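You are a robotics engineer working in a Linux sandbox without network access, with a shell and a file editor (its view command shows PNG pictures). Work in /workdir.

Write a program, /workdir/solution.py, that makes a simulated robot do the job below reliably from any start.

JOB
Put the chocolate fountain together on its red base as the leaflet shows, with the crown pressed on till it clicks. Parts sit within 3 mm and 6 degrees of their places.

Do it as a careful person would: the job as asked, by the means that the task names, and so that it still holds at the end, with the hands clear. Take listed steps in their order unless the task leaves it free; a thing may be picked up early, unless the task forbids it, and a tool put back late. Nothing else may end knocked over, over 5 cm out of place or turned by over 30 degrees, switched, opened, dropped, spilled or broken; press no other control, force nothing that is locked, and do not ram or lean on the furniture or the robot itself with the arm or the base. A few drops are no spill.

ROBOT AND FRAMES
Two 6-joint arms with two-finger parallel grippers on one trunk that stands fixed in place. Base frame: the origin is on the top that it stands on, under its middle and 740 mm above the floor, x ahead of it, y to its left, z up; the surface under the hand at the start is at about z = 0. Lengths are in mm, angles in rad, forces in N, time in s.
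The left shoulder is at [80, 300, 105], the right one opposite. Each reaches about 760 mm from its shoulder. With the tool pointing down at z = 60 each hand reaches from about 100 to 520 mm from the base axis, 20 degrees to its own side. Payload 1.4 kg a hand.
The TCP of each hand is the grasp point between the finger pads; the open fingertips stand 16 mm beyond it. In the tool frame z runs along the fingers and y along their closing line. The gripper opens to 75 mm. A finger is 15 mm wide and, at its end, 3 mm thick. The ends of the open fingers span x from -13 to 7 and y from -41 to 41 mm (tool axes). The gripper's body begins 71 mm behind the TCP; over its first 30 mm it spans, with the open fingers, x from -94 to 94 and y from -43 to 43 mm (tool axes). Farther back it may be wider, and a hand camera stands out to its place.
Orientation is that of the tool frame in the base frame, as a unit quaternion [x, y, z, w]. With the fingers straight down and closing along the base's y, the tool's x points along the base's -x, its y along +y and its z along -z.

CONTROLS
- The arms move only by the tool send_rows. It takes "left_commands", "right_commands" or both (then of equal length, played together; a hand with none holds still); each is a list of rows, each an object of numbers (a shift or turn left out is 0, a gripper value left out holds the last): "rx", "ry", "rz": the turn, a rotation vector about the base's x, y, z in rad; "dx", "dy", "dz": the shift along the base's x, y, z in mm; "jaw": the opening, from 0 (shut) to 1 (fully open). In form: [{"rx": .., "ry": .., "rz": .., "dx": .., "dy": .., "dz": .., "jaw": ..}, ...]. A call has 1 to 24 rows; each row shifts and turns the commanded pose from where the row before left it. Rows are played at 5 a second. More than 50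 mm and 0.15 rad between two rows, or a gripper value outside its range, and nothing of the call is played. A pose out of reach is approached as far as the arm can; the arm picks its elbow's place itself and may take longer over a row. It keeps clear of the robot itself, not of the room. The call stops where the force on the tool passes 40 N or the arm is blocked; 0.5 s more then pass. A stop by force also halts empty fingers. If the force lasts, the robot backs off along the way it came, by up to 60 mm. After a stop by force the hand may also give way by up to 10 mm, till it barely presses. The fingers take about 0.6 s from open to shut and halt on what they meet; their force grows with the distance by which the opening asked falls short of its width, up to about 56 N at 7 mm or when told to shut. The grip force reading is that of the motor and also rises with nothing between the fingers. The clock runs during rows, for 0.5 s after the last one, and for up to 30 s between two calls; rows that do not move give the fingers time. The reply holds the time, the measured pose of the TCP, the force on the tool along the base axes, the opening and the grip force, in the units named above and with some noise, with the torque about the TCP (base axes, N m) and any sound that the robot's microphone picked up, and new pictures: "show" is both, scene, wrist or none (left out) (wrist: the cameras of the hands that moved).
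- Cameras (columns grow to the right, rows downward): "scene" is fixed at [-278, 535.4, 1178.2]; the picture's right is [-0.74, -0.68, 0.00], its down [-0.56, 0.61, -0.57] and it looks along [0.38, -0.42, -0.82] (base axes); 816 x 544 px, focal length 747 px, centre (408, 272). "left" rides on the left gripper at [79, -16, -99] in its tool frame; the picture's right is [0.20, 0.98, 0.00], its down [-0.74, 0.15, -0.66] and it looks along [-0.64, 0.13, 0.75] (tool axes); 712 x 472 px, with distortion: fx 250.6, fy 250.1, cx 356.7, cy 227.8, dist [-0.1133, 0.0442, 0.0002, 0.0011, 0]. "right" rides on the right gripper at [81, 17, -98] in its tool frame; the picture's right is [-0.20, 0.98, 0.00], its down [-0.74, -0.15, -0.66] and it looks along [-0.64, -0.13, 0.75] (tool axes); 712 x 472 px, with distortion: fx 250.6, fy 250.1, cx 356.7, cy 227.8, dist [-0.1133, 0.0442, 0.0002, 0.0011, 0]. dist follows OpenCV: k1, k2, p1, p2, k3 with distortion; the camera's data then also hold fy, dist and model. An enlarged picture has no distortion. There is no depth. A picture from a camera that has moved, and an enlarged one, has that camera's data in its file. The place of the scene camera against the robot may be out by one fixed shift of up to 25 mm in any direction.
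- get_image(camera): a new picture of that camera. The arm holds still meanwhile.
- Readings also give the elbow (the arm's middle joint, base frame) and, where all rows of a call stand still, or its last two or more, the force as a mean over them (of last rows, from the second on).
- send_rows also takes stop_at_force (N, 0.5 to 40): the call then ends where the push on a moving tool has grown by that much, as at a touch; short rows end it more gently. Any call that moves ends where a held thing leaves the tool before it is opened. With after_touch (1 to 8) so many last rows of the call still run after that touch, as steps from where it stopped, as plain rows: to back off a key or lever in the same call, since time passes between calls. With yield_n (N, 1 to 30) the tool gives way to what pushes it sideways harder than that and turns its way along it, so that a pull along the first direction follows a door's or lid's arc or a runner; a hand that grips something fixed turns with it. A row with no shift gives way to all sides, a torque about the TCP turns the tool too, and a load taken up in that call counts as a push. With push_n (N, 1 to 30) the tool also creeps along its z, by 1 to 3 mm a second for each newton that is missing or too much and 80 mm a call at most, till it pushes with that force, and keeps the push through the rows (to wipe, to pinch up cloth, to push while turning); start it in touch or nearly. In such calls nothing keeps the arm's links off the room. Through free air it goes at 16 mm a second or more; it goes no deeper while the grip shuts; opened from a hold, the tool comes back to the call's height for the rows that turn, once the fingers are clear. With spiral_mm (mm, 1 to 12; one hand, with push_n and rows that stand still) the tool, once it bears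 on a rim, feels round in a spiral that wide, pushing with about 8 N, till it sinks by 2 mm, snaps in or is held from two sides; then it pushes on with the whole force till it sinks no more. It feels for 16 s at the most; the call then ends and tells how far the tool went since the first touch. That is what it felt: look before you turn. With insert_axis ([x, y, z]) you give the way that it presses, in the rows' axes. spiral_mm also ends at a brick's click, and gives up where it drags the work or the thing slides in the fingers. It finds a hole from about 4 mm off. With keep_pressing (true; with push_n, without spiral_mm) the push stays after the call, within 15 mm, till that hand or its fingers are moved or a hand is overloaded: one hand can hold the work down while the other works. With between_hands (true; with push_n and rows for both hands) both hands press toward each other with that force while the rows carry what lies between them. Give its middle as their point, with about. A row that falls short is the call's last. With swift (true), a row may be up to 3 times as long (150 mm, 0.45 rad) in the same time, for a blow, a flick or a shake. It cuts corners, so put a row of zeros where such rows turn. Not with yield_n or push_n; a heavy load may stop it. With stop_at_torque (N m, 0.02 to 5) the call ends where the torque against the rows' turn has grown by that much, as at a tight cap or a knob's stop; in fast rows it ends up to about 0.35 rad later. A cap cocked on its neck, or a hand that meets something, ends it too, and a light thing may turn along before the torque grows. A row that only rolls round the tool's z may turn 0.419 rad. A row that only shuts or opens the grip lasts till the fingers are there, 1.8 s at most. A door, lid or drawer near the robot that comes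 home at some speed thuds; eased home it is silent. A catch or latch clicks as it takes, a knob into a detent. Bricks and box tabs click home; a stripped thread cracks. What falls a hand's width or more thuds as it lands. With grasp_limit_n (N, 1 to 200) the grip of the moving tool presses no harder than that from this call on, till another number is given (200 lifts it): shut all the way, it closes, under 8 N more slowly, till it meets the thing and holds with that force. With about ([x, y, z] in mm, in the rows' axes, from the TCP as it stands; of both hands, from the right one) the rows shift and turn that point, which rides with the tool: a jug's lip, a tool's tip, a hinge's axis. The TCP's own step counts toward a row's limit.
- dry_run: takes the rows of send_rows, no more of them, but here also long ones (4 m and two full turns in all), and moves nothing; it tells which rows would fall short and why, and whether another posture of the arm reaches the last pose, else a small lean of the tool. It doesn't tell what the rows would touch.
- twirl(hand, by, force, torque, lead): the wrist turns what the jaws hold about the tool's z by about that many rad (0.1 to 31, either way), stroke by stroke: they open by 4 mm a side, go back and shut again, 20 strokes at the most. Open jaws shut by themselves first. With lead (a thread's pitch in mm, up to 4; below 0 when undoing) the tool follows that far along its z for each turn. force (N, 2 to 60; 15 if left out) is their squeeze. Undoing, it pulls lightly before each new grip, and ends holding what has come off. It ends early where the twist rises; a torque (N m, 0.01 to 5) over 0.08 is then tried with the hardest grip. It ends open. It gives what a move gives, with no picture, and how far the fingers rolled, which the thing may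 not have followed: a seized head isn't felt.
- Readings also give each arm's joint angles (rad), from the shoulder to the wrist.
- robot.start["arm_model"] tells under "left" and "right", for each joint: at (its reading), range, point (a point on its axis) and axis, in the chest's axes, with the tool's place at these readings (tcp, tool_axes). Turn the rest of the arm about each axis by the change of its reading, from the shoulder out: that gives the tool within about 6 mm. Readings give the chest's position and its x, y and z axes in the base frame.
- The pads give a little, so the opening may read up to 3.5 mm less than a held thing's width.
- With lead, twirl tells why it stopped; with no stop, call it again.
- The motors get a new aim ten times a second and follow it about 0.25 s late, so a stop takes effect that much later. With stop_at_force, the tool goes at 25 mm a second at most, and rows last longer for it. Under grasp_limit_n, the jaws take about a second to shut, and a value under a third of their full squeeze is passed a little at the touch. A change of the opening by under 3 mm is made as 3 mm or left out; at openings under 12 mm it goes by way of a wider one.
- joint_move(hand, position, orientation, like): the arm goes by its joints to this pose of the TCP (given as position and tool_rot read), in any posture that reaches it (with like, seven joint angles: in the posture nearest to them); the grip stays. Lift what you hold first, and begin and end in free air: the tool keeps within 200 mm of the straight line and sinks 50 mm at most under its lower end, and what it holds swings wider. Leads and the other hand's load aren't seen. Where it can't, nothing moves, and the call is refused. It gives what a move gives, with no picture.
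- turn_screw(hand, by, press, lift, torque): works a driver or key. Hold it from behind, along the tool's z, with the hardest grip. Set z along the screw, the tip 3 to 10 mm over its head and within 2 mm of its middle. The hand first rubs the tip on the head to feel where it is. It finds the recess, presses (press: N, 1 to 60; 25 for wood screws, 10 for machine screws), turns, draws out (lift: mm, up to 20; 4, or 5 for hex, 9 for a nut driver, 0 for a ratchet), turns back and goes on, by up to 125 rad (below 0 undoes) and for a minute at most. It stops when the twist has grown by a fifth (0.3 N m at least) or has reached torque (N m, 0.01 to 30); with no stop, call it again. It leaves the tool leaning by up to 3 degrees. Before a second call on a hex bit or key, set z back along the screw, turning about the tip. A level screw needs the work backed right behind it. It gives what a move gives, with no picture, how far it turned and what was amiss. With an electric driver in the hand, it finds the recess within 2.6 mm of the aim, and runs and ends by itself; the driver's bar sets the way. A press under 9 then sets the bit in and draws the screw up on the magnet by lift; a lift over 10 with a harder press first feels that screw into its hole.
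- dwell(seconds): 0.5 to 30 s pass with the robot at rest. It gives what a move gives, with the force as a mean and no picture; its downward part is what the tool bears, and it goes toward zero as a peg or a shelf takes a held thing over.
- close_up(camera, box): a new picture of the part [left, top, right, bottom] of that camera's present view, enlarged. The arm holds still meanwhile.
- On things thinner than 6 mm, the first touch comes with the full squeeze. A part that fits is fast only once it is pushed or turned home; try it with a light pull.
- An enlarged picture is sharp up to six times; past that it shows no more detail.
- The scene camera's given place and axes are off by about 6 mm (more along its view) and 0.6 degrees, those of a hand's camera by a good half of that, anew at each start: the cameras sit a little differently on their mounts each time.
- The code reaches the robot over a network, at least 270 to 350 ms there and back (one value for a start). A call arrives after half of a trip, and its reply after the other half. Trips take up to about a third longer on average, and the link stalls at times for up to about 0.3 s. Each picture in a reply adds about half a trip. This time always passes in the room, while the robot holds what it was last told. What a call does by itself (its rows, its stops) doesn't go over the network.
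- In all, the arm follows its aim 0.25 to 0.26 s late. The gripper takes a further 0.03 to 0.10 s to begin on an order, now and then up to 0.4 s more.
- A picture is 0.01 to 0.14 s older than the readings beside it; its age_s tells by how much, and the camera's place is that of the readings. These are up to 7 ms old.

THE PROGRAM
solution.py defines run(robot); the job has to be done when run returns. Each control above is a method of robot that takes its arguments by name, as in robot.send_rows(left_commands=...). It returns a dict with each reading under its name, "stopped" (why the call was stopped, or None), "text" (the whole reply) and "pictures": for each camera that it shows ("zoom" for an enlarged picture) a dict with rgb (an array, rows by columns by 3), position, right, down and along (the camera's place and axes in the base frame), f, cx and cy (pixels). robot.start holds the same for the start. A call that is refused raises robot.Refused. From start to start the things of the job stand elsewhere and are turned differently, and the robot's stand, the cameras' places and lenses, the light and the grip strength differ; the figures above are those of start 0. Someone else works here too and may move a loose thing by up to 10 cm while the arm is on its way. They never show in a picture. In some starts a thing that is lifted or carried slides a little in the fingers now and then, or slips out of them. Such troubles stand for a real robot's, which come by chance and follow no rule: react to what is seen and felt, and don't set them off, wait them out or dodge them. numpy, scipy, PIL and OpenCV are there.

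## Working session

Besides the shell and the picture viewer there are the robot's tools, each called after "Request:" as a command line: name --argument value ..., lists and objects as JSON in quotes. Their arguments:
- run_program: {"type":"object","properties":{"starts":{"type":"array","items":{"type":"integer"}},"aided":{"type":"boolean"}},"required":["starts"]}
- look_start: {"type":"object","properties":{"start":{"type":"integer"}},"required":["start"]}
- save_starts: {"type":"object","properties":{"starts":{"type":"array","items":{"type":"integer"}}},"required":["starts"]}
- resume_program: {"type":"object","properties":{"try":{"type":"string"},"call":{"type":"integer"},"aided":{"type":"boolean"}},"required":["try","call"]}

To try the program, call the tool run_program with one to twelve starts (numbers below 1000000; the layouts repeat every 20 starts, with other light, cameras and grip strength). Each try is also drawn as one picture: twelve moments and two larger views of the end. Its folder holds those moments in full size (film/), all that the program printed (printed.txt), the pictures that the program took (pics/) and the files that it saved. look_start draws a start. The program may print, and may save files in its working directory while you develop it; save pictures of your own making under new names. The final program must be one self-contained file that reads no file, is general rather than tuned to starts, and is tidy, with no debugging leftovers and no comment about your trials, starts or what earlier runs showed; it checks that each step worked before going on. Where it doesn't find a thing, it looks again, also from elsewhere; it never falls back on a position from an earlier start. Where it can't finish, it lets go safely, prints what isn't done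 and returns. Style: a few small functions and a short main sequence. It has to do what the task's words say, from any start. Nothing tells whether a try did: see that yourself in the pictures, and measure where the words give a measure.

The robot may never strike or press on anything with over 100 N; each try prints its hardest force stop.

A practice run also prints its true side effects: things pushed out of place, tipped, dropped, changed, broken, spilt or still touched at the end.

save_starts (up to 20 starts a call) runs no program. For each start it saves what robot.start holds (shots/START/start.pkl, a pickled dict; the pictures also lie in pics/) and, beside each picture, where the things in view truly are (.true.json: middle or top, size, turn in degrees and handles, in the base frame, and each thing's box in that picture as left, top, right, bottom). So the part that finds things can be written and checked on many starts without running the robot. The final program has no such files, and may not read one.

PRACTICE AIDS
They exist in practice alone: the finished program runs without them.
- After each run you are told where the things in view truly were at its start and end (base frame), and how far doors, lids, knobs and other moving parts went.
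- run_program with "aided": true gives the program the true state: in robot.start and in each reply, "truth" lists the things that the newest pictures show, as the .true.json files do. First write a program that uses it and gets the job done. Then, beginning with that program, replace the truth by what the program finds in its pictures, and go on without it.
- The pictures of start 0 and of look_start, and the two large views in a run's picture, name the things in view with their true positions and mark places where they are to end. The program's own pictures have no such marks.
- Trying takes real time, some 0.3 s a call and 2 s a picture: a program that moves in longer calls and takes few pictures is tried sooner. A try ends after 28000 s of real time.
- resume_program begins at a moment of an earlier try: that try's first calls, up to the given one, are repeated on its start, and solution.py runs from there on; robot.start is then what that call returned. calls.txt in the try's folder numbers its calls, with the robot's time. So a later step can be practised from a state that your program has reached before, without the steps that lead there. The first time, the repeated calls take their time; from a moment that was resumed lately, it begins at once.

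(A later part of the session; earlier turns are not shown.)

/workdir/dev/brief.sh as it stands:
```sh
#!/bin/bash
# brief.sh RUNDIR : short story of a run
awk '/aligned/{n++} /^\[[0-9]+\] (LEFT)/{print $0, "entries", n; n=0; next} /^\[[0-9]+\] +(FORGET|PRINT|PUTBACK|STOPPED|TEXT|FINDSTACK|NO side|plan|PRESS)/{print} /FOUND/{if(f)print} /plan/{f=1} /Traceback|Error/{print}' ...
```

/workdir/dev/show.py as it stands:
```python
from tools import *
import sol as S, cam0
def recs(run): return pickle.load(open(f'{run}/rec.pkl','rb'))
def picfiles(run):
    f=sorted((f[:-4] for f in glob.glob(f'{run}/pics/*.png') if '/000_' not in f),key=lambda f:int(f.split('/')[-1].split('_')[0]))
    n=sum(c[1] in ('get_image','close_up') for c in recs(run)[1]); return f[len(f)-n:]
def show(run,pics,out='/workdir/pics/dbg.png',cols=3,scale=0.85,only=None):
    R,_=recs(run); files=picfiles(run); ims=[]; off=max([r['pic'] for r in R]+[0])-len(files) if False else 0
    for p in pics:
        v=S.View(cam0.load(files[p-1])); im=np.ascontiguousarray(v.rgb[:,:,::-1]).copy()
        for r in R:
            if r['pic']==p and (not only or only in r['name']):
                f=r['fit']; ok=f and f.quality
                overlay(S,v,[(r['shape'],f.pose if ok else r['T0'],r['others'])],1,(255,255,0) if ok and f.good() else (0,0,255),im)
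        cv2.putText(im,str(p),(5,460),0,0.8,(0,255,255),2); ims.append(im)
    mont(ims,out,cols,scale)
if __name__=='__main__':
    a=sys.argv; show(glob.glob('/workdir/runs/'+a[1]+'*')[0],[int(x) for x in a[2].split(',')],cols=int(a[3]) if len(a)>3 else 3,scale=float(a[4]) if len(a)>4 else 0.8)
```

Request:
run_program --starts '[840,841,842,843,844,845,846,847,853,855,856,859]' --aided true

```text
start 840: the program ran to its end; ended at 1185 s after 784 calls; force stops 0; side effects: none; picture: runs/030_start840/film.png
truly, at the start (base frame, mm): red fountain base middle [290.0, -50.0, 54.0], turned -90.0 degrees; steel fountain basin middle [303.0, 179.0, 24.0], turned 179.0 degrees; white spiral auger middle [375.0, -290.0, 88.0], turned 180.0 degrees; cream fountain tower middle [375.0, -213.0, 100.0], turned -180.0 degrees; large steel tier middle [260.0, -403.0, 22.0], turned -180.0 degrees; red spacer sleeve middle [375.0, -365.0, 20.0], turned -180.0 degrees; middle steel tier middle [258.0, -250.0, 22.0], turned -180.0 degrees; red spacer sleeve middle [375.0, -438.0, 20.0], turned 180.0 degrees; small steel tier middle [360.0, 338.0, 22.0], turned 179.0 degrees; cream fountain crown middle [245.0, 340.0, 20.0], turned 179.0 degrees; brown tower tray middle [300.0, -325.0, 12.0], turned -180.0 degrees; brown basin tray middle [304.0, 239.0, 7.0], turned 179.0 degrees; fountain leaflet middle [565.0, 46.0, 133.0], turned -88.0 degrees
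truly, at the end (base frame, mm): red fountain base middle [290.0, -50.0, 54.0], turned -90.0 degrees; steel fountain basin middle [290.0, -51.0, 89.0], turned 150.0 degrees; cream fountain tower middle [289.0, -50.0, 169.0], turned -178.0 degrees; large steel tier middle [290.0, -50.0, 138.0], turned -155.0 degrees; middle steel tier middle [290.0, -49.0, 184.0], turned -107.0 degrees; small steel tier middle [290.0, -50.0, 230.0], turned 86.0 degrees; cream fountain crown middle [289.0, -50.0, 264.0], turned 73.0 degrees; brown tower tray middle [301.0, -325.0, 12.0], turned 180.0 degrees; brown basin tray middle [304.0, 239.0, 7.0], turned 179.0 degrees
[784] The fountain is put together.
real 1757 cpu 92 pics 163

start 841: the program ran to its end; ended at 1216 s after 770 calls; force stops 0; side effects: none; picture: runs/030_start841/film.png
truly, at the start (base frame, mm): red fountain base middle [290.0, -50.0, 54.0], turned -90.0 degrees; steel fountain basin middle [308.0, 178.0, 24.0], turned 178.0 degrees; white spiral auger middle [375.0, -290.0, 88.0], turned 180.0 degrees; cream fountain tower middle [375.0, -213.0, 100.0], turned -180.0 degrees; large steel tier middle [260.0, -403.0, 22.0], turned -180.0 degrees; red spacer sleeve middle [375.0, -365.0, 20.0], turned -180.0 degrees; middle steel tier middle [258.0, -250.0, 22.0], turned -180.0 degrees; red spacer sleeve middle [375.0, -438.0, 20.0], turned 180.0 degrees; small steel tier middle [368.0, 336.0, 22.0], turned 178.0 degrees; cream fountain crown middle [253.0, 339.0, 20.0], turned 178.0 degrees; brown tower tray middle [300.0, -325.0, 12.0], turned -180.0 degrees; brown basin tray middle [310.0, 238.0, 7.0], turned 178.0 degrees; fountain leaflet middle [565.0, -101.0, 133.0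], turned -94.0 degrees; yellow t-shirt middle [345.0, 245.0, -223.0], its own corners (two of the hem, then the upper outer ends) [[140.0, 396.0, -223.0], [140.0, 94.0, -222.0], [446.0, 15.0, -222.0], [446.0, 475.0, -222.0]], the middle of its top edge [525.0, 245.0, -223.0], 100% lying open
truly, at the end (base frame, mm): red fountain base middle [290.0, -50.0, 54.0], turned -90.0 degrees; steel fountain basin middle [289.0, -50.0, 89.0], turned 149.0 degrees; cream fountain tower middle [289.0, -49.0, 169.0], turned -180.0 degrees; large steel tier middle [290.0, -50.0, 138.0], turned -89.0 degrees; small steel tier middle [289.0, -49.0, 230.0], turned 86.0 degrees; cream fountain crown middle [289.0, -49.0, 264.0], turned 82.0 degrees; brown tower tray middle [300.0, -325.0, 12.0], turned 180.0 degrees; brown basin tray middle [310.0, 238.0, 7.0], turned 178.0 degrees
[770] The fountain is put together.
real 1803 cpu 90 pics 160

start 842: the program ran to its end; ended at 1186 s after 780 calls; force stops 0; side effects: none; picture: runs/030_start842/film.png
truly, at the start (base frame, mm): red fountain base middle [290.0, 200.0, 54.0], turned -90.0 degrees; steel fountain basin middle [332.0, 430.0, 24.0], turned -173.0 degrees; white spiral auger middle [375.0, -40.0, 88.0], turned 180.0 degrees; cream fountain tower middle [375.0, 37.0, 100.0], turned -180.0 degrees; large steel tier middle [260.0, -153.0, 22.0], turned -180.0 degrees; red spacer sleeve middle [375.0, -115.0, 20.0], turned -180.0 degrees; middle steel tier middle [258.0, 0.0, 22.0], turned -180.0 degrees; red spacer sleeve middle [375.0, -188.0, 20.0], turned 180.0 degrees; small steel tier middle [368.0, 596.0, 22.0], turned -173.0 degrees; cream fountain crown middle [253.0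, 582.0, 20.0], turned -173.0 degrees; fountain leaflet middle [583.0, 175.0, 133.0], turned -90.0 degrees; brown basin tray middle [325.0, 490.0, 7.0], turned -173.0 degrees; brown tower tray middle [300.0, -75.0, 12.0], turned -180.0 degrees; folded red t-shirt middle [492.0, -256.0, -215.0], turned -91.0 degrees; folded grey jeans middle [222.0, -252.0, -186.0], turned -89.0 degrees; folded grey jeans middle [217.0, -254.0, -212.0], turned -91.0 degrees
truly, at the end (base frame, mm): red fountain base middle [290.0, 200.0, 54.0], turned -90.0 degrees; steel fountain basin middle [290.0, 200.0, 89.0], turned 169.0 degrees; cream fountain tower middle [290.0, 201.0, 169.0], turned 140.0 degrees; large steel tier middle [291.0, 201.0, 138.0], turned 173.0 degrees; middle steel tier middle [290.0, 201.0, 184.0], turned -147.0 degrees; small steel tier middle [289.0, 201.0, 230.0], turned 132.0 degrees; cream fountain crown middle [290.0, 201.0, 264.0], turned 112.0 degrees; brown basin tray middle [325.0, 490.0, 7.0], turned -173.0 degrees
[780] The fountain is put together.
real 1730 cpu 87 pics 163

start 843: the program ran to its end; ended at 1152 s after 756 calls; force stops 0; side effects: none; picture: runs/030_start843/film.png
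truly, at the start (base frame, mm): red fountain base middle [290.0, -50.0, 54.0], turned -90.0 degrees; steel fountain basin middle [310.0, 210.0, 24.0], turned 179.0 degrees; white spiral auger middle [375.0, -290.0, 88.0], turned 180.0 degrees; cream fountain tower middle [375.0, -213.0, 100.0], turned -180.0 degrees; large steel tier middle [260.0, -403.0, 22.0], turned -180.0 degrees; red spacer sleeve middle [375.0, -365.0, 20.0], turned -180.0 degrees; middle steel tier middle [258.0, -250.0, 22.0], turned -180.0 degrees; red spacer sleeve middle [375.0, -438.0, 20.0], turned 180.0 degrees; small steel tier middle [369.0, 369.0, 22.0], turned 179.0 degrees; cream fountain crown middle [254.0, 371.0, 20.0], turned 179.0 degrees; brown basin tray middle [312.0, 270.0, 7.0], turned 179.0 degrees; brown tower tray middle [300.0, -325.0, 12.0], turned -180.0 degrees; fountain leaflet middle [586.0, -37.0, 133.0], turned -88.0 degrees
truly, at the end (base frame, mm): red fountain base middle [290.0, -50.0, 54.0], turned -90.0 degrees; steel fountain basin middle [290.0, -49.0, 89.0], turned 162.0 degrees; cream fountain tower middle [290.0, -50.0, 169.0], turned -178.0 degrees; large steel tier middle [291.0, -49.0, 138.0], turned -152.0 degrees; middle steel tier middle [291.0, -50.0, 184.0], turned -107.0 degrees; small steel tier middle [291.0, -50.0, 230.0], turned 82.0 degrees; cream fountain crown middle [290.0, -50.0, 264.0], turned 61.0 degrees; brown tower tray middle [301.0, -325.0, 12.0], turned 180.0 degrees; brown basin tray middle [312.0, 270.0, 7.0], turned 179.0 degrees
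[756] The fountain is put together.
real 1653 cpu 95 pics 162

start 844: the program ran to its end; ended at 1230 s after 790 calls; force stops 0; side effects: none; picture: runs/030_start844/film.png
truly, at the start (base frame, mm): red fountain base middle [290.0, -50.0, 54.0], turned -90.0 degrees; steel fountain basin middle [329.0, 193.0, 24.0], turned -173.0 degrees; white spiral auger middle [375.0, -290.0, 88.0], turned 180.0 degrees; cream fountain tower middle [375.0, -213.0, 100.0], turned -180.0 degrees; large steel tier middle [260.0, -403.0, 22.0], turned -180.0 degrees; red spacer sleeve middle [375.0, -365.0, 20.0], turned -180.0 degrees; middle steel tier middle [258.0, -250.0, 22.0], turned -180.0 degrees; red spacer sleeve middle [375.0, -438.0, 20.0], turned 180.0 degrees; small steel tier middle [364.0, 359.0, 22.0], turned -173.0 degrees; cream fountain crown middle [249.0, 345.0, 20.0], turned -173.0 degrees; brown basin tray middle [322.0, 253.0, 7.0], turned -173.0 degrees; brown tower tray middle [300.0, -325.0, 12.0], turned -180.0 degrees; fountain leaflet middle [586.0, -42.0, 133.0], turned -93.0 degrees; folded red t-shirt middle [492.0, -506.0, -215.0], turned -91.0 degrees; folded grey jeans middle [222.0, -502.0, -186.0], turned -89.0 degrees; folded grey jeans middle [217.0, -504.0, -212.0], turned -91.0 degrees
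truly, at the end (base frame, mm): red fountain base middle [290.0, -50.0, 54.0], turned -90.0 degrees; steel fountain basin middle [290.0, -49.0, 89.0], turned 153.0 degrees; cream fountain tower middle [290.0, -48.0, 169.0], turned 180.0 degrees; large steel tier middle [289.0, -48.0, 138.0], turned -159.0 degrees; middle steel tier middle [290.0, -48.0, 184.0], turned 172.0 degrees; small steel tier middle [290.0, -48.0, 230.0], turned 92.0 degrees; cream fountain crown middle [290.0, -48.0, 264.0], turned 81.0 degrees; brown tower tray middle [300.0, -325.0, 12.0], turned 180.0 degrees; brown basin tray middle [322.0, 253.0, 7.0], turned -173.0 degrees
[790] The fountain is put together.
real 1767 cpu 93 pics 165

start 845: the program ran to its end; ended at 1244 s after 830 calls; force stops 0; side effects: none; picture: runs/030_start845/film.png
truly, at the start (base frame, mm): red fountain base middle [290.0, 150.0, 54.0], turned -90.0 degrees; steel fountain basin middle [300.0, 365.0, 24.0], turned 180.0 degrees; white spiral auger middle [375.0, -90.0, 88.0], turned 180.0 degrees; cream fountain tower middle [375.0, -13.0, 100.0], turned -180.0 degrees; large steel tier middle [260.0, -203.0, 22.0], turned -180.0 degrees; red spacer sleeve middle [375.0, -165.0, 20.0], turned -180.0 degrees; middle steel tier middle [258.0, -50.0, 22.0], turned -180.0 degrees; red spacer sleeve middle [375.0, -238.0, 20.0], turned 180.0 degrees; small steel tier middle [355.0, 525.0, 22.0], turned -180.0 degrees; cream fountain crown middle [240.0, 525.0, 20.0], turned 180.0 degrees; brown basin tray middle [300.0, 425.0, 7.0], turned -180.0 degrees; fountain leaflet middle [558.0, 132.0, 133.0], turned -90.0 degrees; brown tower tray middle [300.0, -125.0, 12.0],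 turned -180.0 degrees
truly, at the end (base frame, mm): red fountain base middle [290.0, 150.0, 54.0], turned -90.0 degrees; steel fountain basin middle [290.0, 150.0, 89.0], turned 81.0 degrees; cream fountain tower middle [291.0, 150.0, 169.0], turned 127.0 degrees; large steel tier middle [291.0, 150.0, 138.0], turned -173.0 degrees; middle steel tier middle [291.0, 150.0, 184.0], turned -172.0 degrees; small steel tier middle [290.0, 150.0, 230.0], turned 105.0 degrees; cream fountain crown middle [291.0, 150.0, 264.0], turned 96.0 degrees; brown basin tray middle [300.0, 425.0, 7.0], turned -180.0 degrees; brown tower tray middle [301.0, -125.0, 12.0], turned -180.0 degrees
[830] The fountain is put together.
real 1784 cpu 98 pics 173

start 846: the program ran to its end; ended at 1160 s after 758 calls; force stops 0; side effects: none; picture: runs/030_start846/film.png
truly, at the start (base frame, mm): red fountain base middle [290.0, -50.0, 54.0], turned -90.0 degrees; steel fountain basin middle [307.0, 195.0, 24.0], turned 179.0 degrees; white spiral auger middle [375.0, -290.0, 88.0], turned 180.0 degrees; cream fountain tower middle [375.0, -213.0, 100.0], turned -180.0 degrees; large steel tier middle [260.0, -403.0, 22.0], turned -180.0 degrees; red spacer sleeve middle [375.0, -365.0, 20.0], turned -180.0 degrees; middle steel tier middle [258.0, -250.0, 22.0], turned -180.0 degrees; red spacer sleeve middle [375.0, -438.0, 20.0], turned 180.0 degrees; small steel tier middle [365.0, 354.0, 22.0], turned 179.0 degrees; cream fountain crown middle [250.0, 356.0, 20.0], turned 179.0 degrees; brown basin tray middle [308.0, 255.0, 7.0], turned 179.0 degrees; brown tower tray middle [300.0, -325.0, 12.0], turned -180.0 degrees; fountain leaflet middle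 [569.0, 29.0, 133.0], turned -95.0 degrees
truly, at the end (base frame, mm): red fountain base middle [290.0, -50.0, 54.0], turned -90.0 degrees; steel fountain basin middle [290.0, -51.0, 89.0], turned 136.0 degrees; cream fountain tower middle [291.0, -51.0, 169.0], turned -177.0 degrees; large steel tier middle [291.0, -51.0, 138.0], turned -153.0 degrees; middle steel tier middle [291.0, -51.0, 184.0], turned -106.0 degrees; small steel tier middle [291.0, -51.0, 230.0], turned 82.0 degrees; cream fountain crown middle [291.0, -51.0, 264.0], turned 68.0 degrees; brown tower tray middle [300.0, -325.0, 12.0], turned 180.0 degrees; brown basin tray middle [308.0, 255.0, 7.0], turned 179.0 degrees
[758] The fountain is put together.
real 1689 cpu 90 pics 157

start 847: the program ran to its end; ended at 1213 s after 820 calls; force stops 0; side effects: none; picture: runs/030_start847/film.png
truly, at the start (base frame, mm): red fountain base middle [290.0, 150.0, 54.0], turned -90.0 degrees; steel fountain basin middle [307.0, 397.0, 24.0], turned 178.0 degrees; white spiral auger middle [375.0, -90.0, 88.0], turned 180.0 degrees; cream fountain tower middle [375.0, -13.0, 100.0], turned -180.0 degrees; large steel tier middle [260.0, -203.0, 22.0], turned -180.0 degrees; red spacer sleeve middle [375.0, -165.0, 20.0], turned -180.0 degrees; middle steel tier middle [258.0, -50.0, 22.0], turned -180.0 degrees; red spacer sleeve middle [375.0, -238.0, 20.0], turned 180.0 degrees; small steel tier middle [369.0, 554.0, 22.0], turned 178.0 degrees; cream fountain crown middle [254.0, 559.0, 20.0], turned 178.0 degrees; fountain leaflet middle [583.0, 219.0, 133.0], turned -88.0 degrees; brown basin tray middle [309.0, 457.0, 7.0], turned 178.0 degrees; brown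 tower tray middle [300.0, -125.0, 12.0], turned -180.0 degrees; folded red t-shirt middle [496.0, -299.0, -195.0], turned -89.0 degrees
truly, at the end (base frame, mm): red fountain base middle [290.0, 150.0, 54.0], turned -90.0 degrees; steel fountain basin middle [289.0, 150.0, 89.0], turned 110.0 degrees; cream fountain tower middle [290.0, 150.0, 169.0], turned 123.0 degrees; large steel tier middle [290.0, 151.0, 138.0], turned -101.0 degrees; red spacer sleeve middle [290.0, 151.0, 170.0], turned -157.0 degrees; middle steel tier middle [290.0, 151.0, 184.0], turned -171.0 degrees; small steel tier middle [290.0, 151.0, 230.0], turned 64.0 degrees; cream fountain crown middle [290.0, 150.0, 264.0], turned 90.0 degrees; brown basin tray middle [309.0, 457.0, 7.0], turned 178.0 degrees; brown tower tray middle [300.0, -125.0, 12.0], turned -180.0 degrees; fountain leaflet middle [583.0, 219.0, 133.0], turned -88.0 degrees
[655] the small tier is not where it was
[820] The fountain is put together.
real 1744 cpu 100 pics 175

start 853: the program ran to its end; ended at 1146 s after 776 calls; force stops 0; side effects: none; picture: runs/030_start853/film.png
truly, at the start (base frame, mm): red fountain base middle [290.0, 200.0, 54.0], turned -90.0 degrees; steel fountain basin middle [337.0, 452.0, 24.0], turned -171.0 degrees; white spiral auger middle [375.0, -40.0, 88.0], turned 180.0 degrees; cream fountain tower middle [375.0, 37.0, 100.0], turned -180.0 degrees; large steel tier middle [260.0, -153.0, 22.0], turned -180.0 degrees; red spacer sleeve middle [375.0, -115.0, 20.0], turned -180.0 degrees; middle steel tier middle [258.0, 0.0, 22.0], turned -180.0 degrees; red spacer sleeve middle [375.0, -188.0, 20.0], turned 180.0 degrees; small steel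 tier middle [366.0, 619.0, 22.0], turned -171.0 degrees; cream fountain crown middle [253.0, 601.0, 20.0], turned -171.0 degrees; fountain leaflet middle [586.0, 154.0, 133.0], turned -90.0 degrees; brown basin tray middle [328.0, 511.0, 7.0], turned -171.0 degrees; brown tower tray middle [300.0, -75.0, 12.0], turned -180.0 degrees
truly, at the end (base frame, mm): red fountain base middle [290.0, 200.0, 54.0], turned -90.0 degrees; steel fountain basin middle [290.0, 199.0, 89.0], turned 105.0 degrees; cream fountain tower middle [290.0, 200.0, 169.0], turned 137.0 degrees; large steel tier middle [290.0, 199.0, 138.0], turned 172.0 degrees; middle steel tier middle [290.0, 199.0, 184.0], turned -177.0 degrees; small steel tier middle [290.0, 199.0, 230.0], turned 97.0 degrees; cream fountain crown middle [290.0, 200.0, 264.0], turned 128.0 degrees; brown basin tray middle [328.0, 511.0, 7.0], turned -171.0 degrees
[694] the crown is not where it was
[776] The fountain is put together.
real 1687 cpu 91 pics 165

start 855: the program ran to its end; ended at 1225 s after 797 calls; force stops 0; side effects: none; picture: runs/030_start855/film.png
truly, at the start (base frame, mm): red fountain base middle [290.0, 100.0, 54.0], turned -90.0 degrees; steel fountain basin middle [300.0, 315.0, 24.0], turned 180.0 degrees; white spiral auger middle [375.0, -140.0, 88.0], turned 180.0 degrees; cream fountain tower middle [375.0, -63.0, 100.0], turned -180.0 degrees; large steel tier middle [260.0, -253.0, 22.0], turned -180.0 degrees; red spacer sleeve middle [375.0, -215.0, 20.0], turned -180.0 degrees; middle steel tier middle [258.0, -100.0, 22.0], turned -180.0 degrees; red spacer sleeve middle [375.0, -288.0, 20.0], turned 180.0 degrees; small steel tier middle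 [355.0, 475.0, 22.0], turned -180.0 degrees; cream fountain crown middle [240.0, 475.0, 20.0], turned 180.0 degrees; brown basin tray middle [300.0, 375.0, 7.0], turned -180.0 degrees; fountain leaflet middle [572.0, 191.0, 133.0], turned -96.0 degrees; brown tower tray middle [300.0, -175.0, 12.0], turned -180.0 degrees
truly, at the end (base frame, mm): red fountain base middle [290.0, 100.0, 54.0], turned -90.0 degrees; cream fountain tower middle [291.0, 100.0, 169.0], turned 129.0 degrees; middle steel tier middle [291.0, 100.0, 184.0], turned -177.0 degrees; small steel tier middle [291.0, 99.0, 230.0], turned 95.0 degrees; cream fountain crown middle [291.0, 100.0, 264.0], turned 112.0 degrees; brown basin tray middle [300.0, 375.0, 7.0], turned -180.0 degrees; brown tower tray middle [300.0, -175.0, 12.0], turned 180.0 degrees; fountain leaflet middle [572.0, 191.0, 133.0], turned -96.0 degrees
[797] The fountain is put together.
real 1705 cpu 92 pics 159

start 856: the program ran to its end; ended at 1157 s after 750 calls; force stops 0; side effects: none; picture: runs/030_start856/film.png
truly, at the start (base frame, mm): red fountain base middle [290.0, -50.0, 54.0], turned -90.0 degrees; steel fountain basin middle [318.0, 195.0, 24.0], turned -178.0 degrees; white spiral auger middle [375.0, -290.0, 88.0], turned 180.0 degrees; cream fountain tower middle [375.0, -213.0, 100.0], turned -180.0 degrees; large steel tier middle [260.0, -403.0, 22.0], turned -180.0 degrees; red spacer sleeve middle [375.0, -365.0, 20.0], turned -180.0 degrees; middle steel tier middle [258.0, -250.0, 22.0], turned -180.0 degrees; red spacer sleeve middle [375.0, -438.0, 20.0], turned 180.0 degrees; small steel tier middle [367.0, 357.0, 22.0], turned -178.0 degrees;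 cream fountain crown middle [252.0, 353.0, 20.0], turned -178.0 degrees; brown basin tray middle [316.0, 255.0, 7.0], turned -178.0 degrees; brown tower tray middle [300.0, -325.0, 12.0], turned -180.0 degrees; fountain leaflet middle [571.0, -70.0, 133.0], turned -93.0 degrees
truly, at the end (base frame, mm): red fountain base middle [290.0, -50.0, 54.0], turned -90.0 degrees; steel fountain basin middle [289.0, -50.0, 89.0], turned 137.0 degrees; cream fountain tower middle [289.0, -50.0, 169.0], turned -178.0 degrees; large steel tier middle [290.0, -50.0, 138.0], turned -163.0 degrees; middle steel tier middle [289.0, -50.0, 184.0], turned -107.0 degrees; small steel tier middle [289.0, -50.0, 230.0], turned 83.0 degrees; cream fountain crown middle [289.0, -50.0, 264.0], turned 69.0 degrees; brown tower tray middle [300.0, -325.0, 12.0], turned 180.0 degrees; brown basin tray middle [316.0, 255.0, 7.0], turned -178.0 degrees
[750] The fountain is put together.
real 1746 cpu 93 pics 159

start 859: the program ran to its end; ended at 1155 s after 781 calls; force stops 0; side effects: none; picture: runs/030_start859/film.png
truly, at the start (base frame, mm): red fountain base middle [290.0, -50.0, 54.0], turned -90.0 degrees; steel fountain basin middle [319.0, 177.0, 24.0], turned -178.0 degrees; white spiral auger middle [375.0, -290.0, 88.0], turned 180.0 degrees; cream fountain tower middle [375.0, -213.0, 100.0], turned -180.0 degrees; large steel tier middle [260.0, -403.0, 22.0], turned -180.0 degrees; red spacer sleeve middle [375.0, -365.0, 20.0], turned -180.0 degrees; middle steel tier middle [258.0, -250.0, 22.0], turned -180.0 degrees; red spacer sleeve middle [375.0, -438.0, 20.0], turned 180.0 degrees; small steel tier middle [369.0, 339.0,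 22.0], turned -178.0 degrees; cream fountain crown middle [254.0, 335.0, 20.0], turned -178.0 degrees; brown basin tray middle [317.0, 237.0, 7.0], turned -178.0 degrees; brown tower tray middle [300.0, -325.0, 12.0], turned -180.0 degrees; fountain leaflet middle [593.0, -32.0, 133.0], turned -90.0 degrees
truly, at the end (base frame, mm): red fountain base middle [290.0, -50.0, 54.0], turned -90.0 degrees; steel fountain basin middle [290.0, -51.0, 89.0], turned 150.0 degrees; cream fountain tower middle [291.0, -50.0, 169.0], turned 179.0 degrees; large steel tier middle [292.0, -51.0, 138.0], turned -157.0 degrees; middle steel tier middle [291.0, -50.0, 184.0], turned -108.0 degrees; small steel tier middle [292.0, -51.0, 230.0], turned 87.0 degrees; cream fountain crown middle [291.0, -50.0, 264.0], turned 75.0 degrees; brown tower tray middle [300.0, -325.0, 12.0], turned 180.0 degrees; brown basin tray middle [317.0, 237.0, 7.0], turned -178.0 degrees
[781] The fountain is put together.
real 1745 cpu 93 pics 159
```

```bash
cd /workdir/dev; python3 t_mark.py 030 | grep -E "^030|crown|small"; python3 t_press.py 030_start844 030_start859; for r in ../runs/030_*; do echo $r $(./brief.sh $r | grep -oE "entries [0-9]+" | cut -d' ' -f2 | tr '\n' ' ') $(grep -cE "STOPPED" $r/log.txt) $(grep -c "FORGET" $r/log.txt); done
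```

```text
030_start840 basin 1.0 auger 1.0 tower 1.0 large 0.0 sleeve1 1.0 middle 1.0 sleeve 1.0 small 0.0 crown 1.0
030_start841 basin 1.0 auger 1.0 tower 1.4 large 0.0 sleeve1 1.4 middle 1.0 sleeve 2.3 small 1.4 crown 1.4
030_start842 basin 0.0 auger 0.0 tower 1.0 large 1.4 sleeve1 1.0 middle 1.0 sleeve 1.0 small 1.4 crown 1.0
030_start843 basin 0.9 auger 0.0 tower 0.0 large 1.4 sleeve1 0.9 middle 0.9 sleeve 0.9 small 0.9 crown 0.0
030_start844 basin 1.0 auger 0.0 tower 2.0 large 2.2 sleeve1 2.9 middle 2.0 sleeve 2.2 small 2.0 crown 2.0
030_start845 basin 0.0 auger 0.0 tower 0.9 large 0.9 sleeve1 0.9 middle 0.9 sleeve 0.0 small 0.0 crown 0.9
030_start846 basin 0.9 auger 0.0 tower 1.4 large 1.4 sleeve1 1.4 middle 1.4 sleeve 2.0 small 1.4 crown 1.4
030_start847 basin 1.0 auger 0.0 tower 0.0 large 1.0 sleeve1 1.0 middle 1.0 sleeve 0.0 small 1.0 crown 0.0
030_start853 basin 1.0 auger 0.0 tower 0.0 large 1.0 sleeve1 1.0 middle 1.0 sleeve 1.0 small 1.0 crown 0.0
030_start855 basin 0.0 auger 0.0 tower 1.0 large 1.4 sleeve1 1.0 middle 1.0 sleeve 1.4 small 1.4 crown 1.0
030_start856 basin 0.9 auger 0.0 tower 0.9 large 0.0 sleeve1 1.4 middle 0.9 sleeve 0.9 small 0.9 crown 0.9
030_start859 basin 1.0 auger 0.0 tower 1.0 large 2.3 sleeve1 2.2 middle 1.0 sleeve 2.0 small 2.3 crown 1.0
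small tier    own    | threaded +0.5±0.9,+0.5±0.8 | near +0.6±0.8,+0.4±0.7 | sunk +1.2±1.2,+0.3±0.7 | centred +1.1±1.0,+0.3±0.5 | left +1.0±0.8,+0.3±0.5
small tier    tower  | threaded +0.7±0.7,+0.2±0.3 | near +0.7±0.7,+0.2±0.3 | sunk +0.8±0.9,+0.2±0.3 | centred +0.7±0.8,+0.3±0.4 | left +0.7±0.7,+0.2±0.3
crown         own    | threaded +0.5±0.7,+0.2±0.7 | near +0.5±0.7,+0.2±0.7 | sunk +0.5±0.7,+0.2±0.6 | pressed -1.1±1.2,+0.4±0.7 | centred +0.2±0.5,+0.2±0.8 | left -0.1±0.8,+0.2±0.6
crown         tower  | threaded +0.6±0.7,+0.2±0.4 | near +0.6±0.7,+0.2±0.4 | sunk +0.6±0.7,+0.1±0.4 | pressed -0.6±0.9,+0.5±0.5 | centred +0.2±0.4,-0.1±0.7 | left -0.1±0.8,+0.2±0.6
030_start844
770 sunk     cmd [-0.1 -0.  -2.9] read [0. 0. 0.] F [ 3. -0.  3.] crown [  1.   0. 212.] tower [1. 0.] 
771          cmd [-7.3  0.5 -9. ] read [-0.6  1.3 -1.2] F [ 3. -0.  6.] crown [  1.  -1. 211.] tower [1. 0.] 
772          cmd [-7.8 -0.5 -9. ] read [-0.5  1.1 -2.2] F [-1. -0.  4.] crown [  1.  -1. 211.] tower [1. 0.] 
773          cmd [-8.9 -0.4 -9. ] read [-0.7  1.  -3.2] F [ 1.  0. 11.] crown [  1.   0. 211.] tower [1. 0.] 
774          cmd [-9.8 -0.3 -9.1] read [-1.7  2.5 -5. ] F [-1.  0. 15.] crown [  1.   0. 211.] tower [1. 0.] 
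775          cmd [-10.1  -1.4  -9.1] read [-1.8  1.7 -8.5] F [-2.  1. 15.] crown [  1.   0. 210.] tower [1. 0.] snap
776 pressed  cmd [43.9  2.1 45.2] read [-1.4 -1.1  0.4] F [-4.  0. -6.] crown [  0.   0. 212.] tower [0. 0.] 
777          cmd [ 0.6  1.3 -0. ] read [-2.5  0.1 -1.1] F [3. 1. 2.] crown [ -1.  -0. 210.] tower [-1. -0.] 
778          cmd [2.1 0.5 1.6] read [-1.5  1.2  0.6] F [-3. -0. -7.] crown [ -1.   1. 212.] tower [0. 0.] 
779 centred  cmd [ 0.9 -0.5  0. ] read [-0.8  0.4  0.5] F [-5. -1. -7.] crown [  0.   0. 212.] tower [0. 0.] 
780          cmd [0. 0. 0.] read [-2.7  0.1 -1.4] F [1. 1. 2.] crown [ -2.   1. 210.] tower [-2.  1.] 
781          cmd [-58.9  -2.3   6.8] read [-49.7  -3.4  14.1] F [1. 0. 1.] crown [ -2.   1. 210.] tower [-2.  1.] 
030_start859
762 sunk     cmd [-0.  -0.  -1.7] read [0. 0. 0.] F [4. 1. 2.] crown [  1.   0. 214.] tower [1. 0.] 
763          cmd [-6.1  1.5 -8.5] read [-0.9  3.  -3.1] F [-3. -1. -3.] crown [ -0.   1. 212.] tower [1. 1.] 
764          cmd [-6.4 -0.6 -8.4] read [-0.2  1.  -4.2] F [2. 0. 8.] crown [  1.   1. 211.] tower [1. 0.] 
765          cmd [-7.8  1.  -8.4] read [ 0.2  1.7 -5.4] F [-3.  1.  6.] crown [  2.   1. 211.] tower [1. 0.] 
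766          cmd [-8.9  0.5 -8.4] read [-1.5  0.9 -6.9] F [-2.  1. 11.] crown [  2.   1. 211.] tower [1. 0.] 
767          cmd [-8.8  1.2 -8.5] read [-2.   3.  -9.7] F [ 0. -1. 17.] crown [  2.   1. 210.] tower [2. 1.] snap
768 pressed  cmd [37.9 -3.6 42.1] read [-0.9  1.6 -3.4] F [ 3. -1.  3.] crown [ -0.   1. 210.] tower [1. 1.] 
769          cmd [ 1.1 -0.  -0.1] read [-0.8  1.5 -3.5] F [ 3. -0.  1.] crown [ -0.   1. 210.] tower [1. 1.] 
770 centred  cmd [ 1.1  0.  -0.1] read [ 0.2  1.4 -3.2] F [3. 0. 4.] crown [  1.   2. 210.] tower [1. 1.] 
771          cmd [0. 0. 0.] read [ 4.2  1.4 -1.2] F [ 1.  1. -0.] crown [  1.   1. 210.] tower [1. 1.] 
772          cmd [-50.6   0.1   9.3] read [-41.8   1.1  12.6] F [4. 0. 3.] crown [  1.   1. 210.] tower [1. 1.] 
../runs/030_start840 1 1 2 1 1 1 1 1 1 0 0
../runs/030_start841 1 1 2 1 1 1 1 1 1 0 0
../runs/030_start842 1 1 2 1 1 1 1 1 1 0 0
../runs/030_start843 1 1 2 1 1 1 1 1 1 0 0
../runs/030_start844 1 1 2 1 1 1 1 1 1 0 0
../runs/030_start845 1 1 2 1 2 1 1 1 1 0 0
../runs/030_start846 1 1 2 1 1 1 1 1 1 0 0
../runs/030_start847 1 1 2 2 1 1 1 1 1 0 2
../runs/030_start853 1 1 2 1 1 1 1 1 1 0 1
../runs/030_start855 1 1 2 1 1 1 1 1 1 15 0
../runs/030_start856 1 1 2 1 1 1 1 1 1 0 0
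../runs/030_start859 1 1 2 1 1 1 1 1 1 0 0
```

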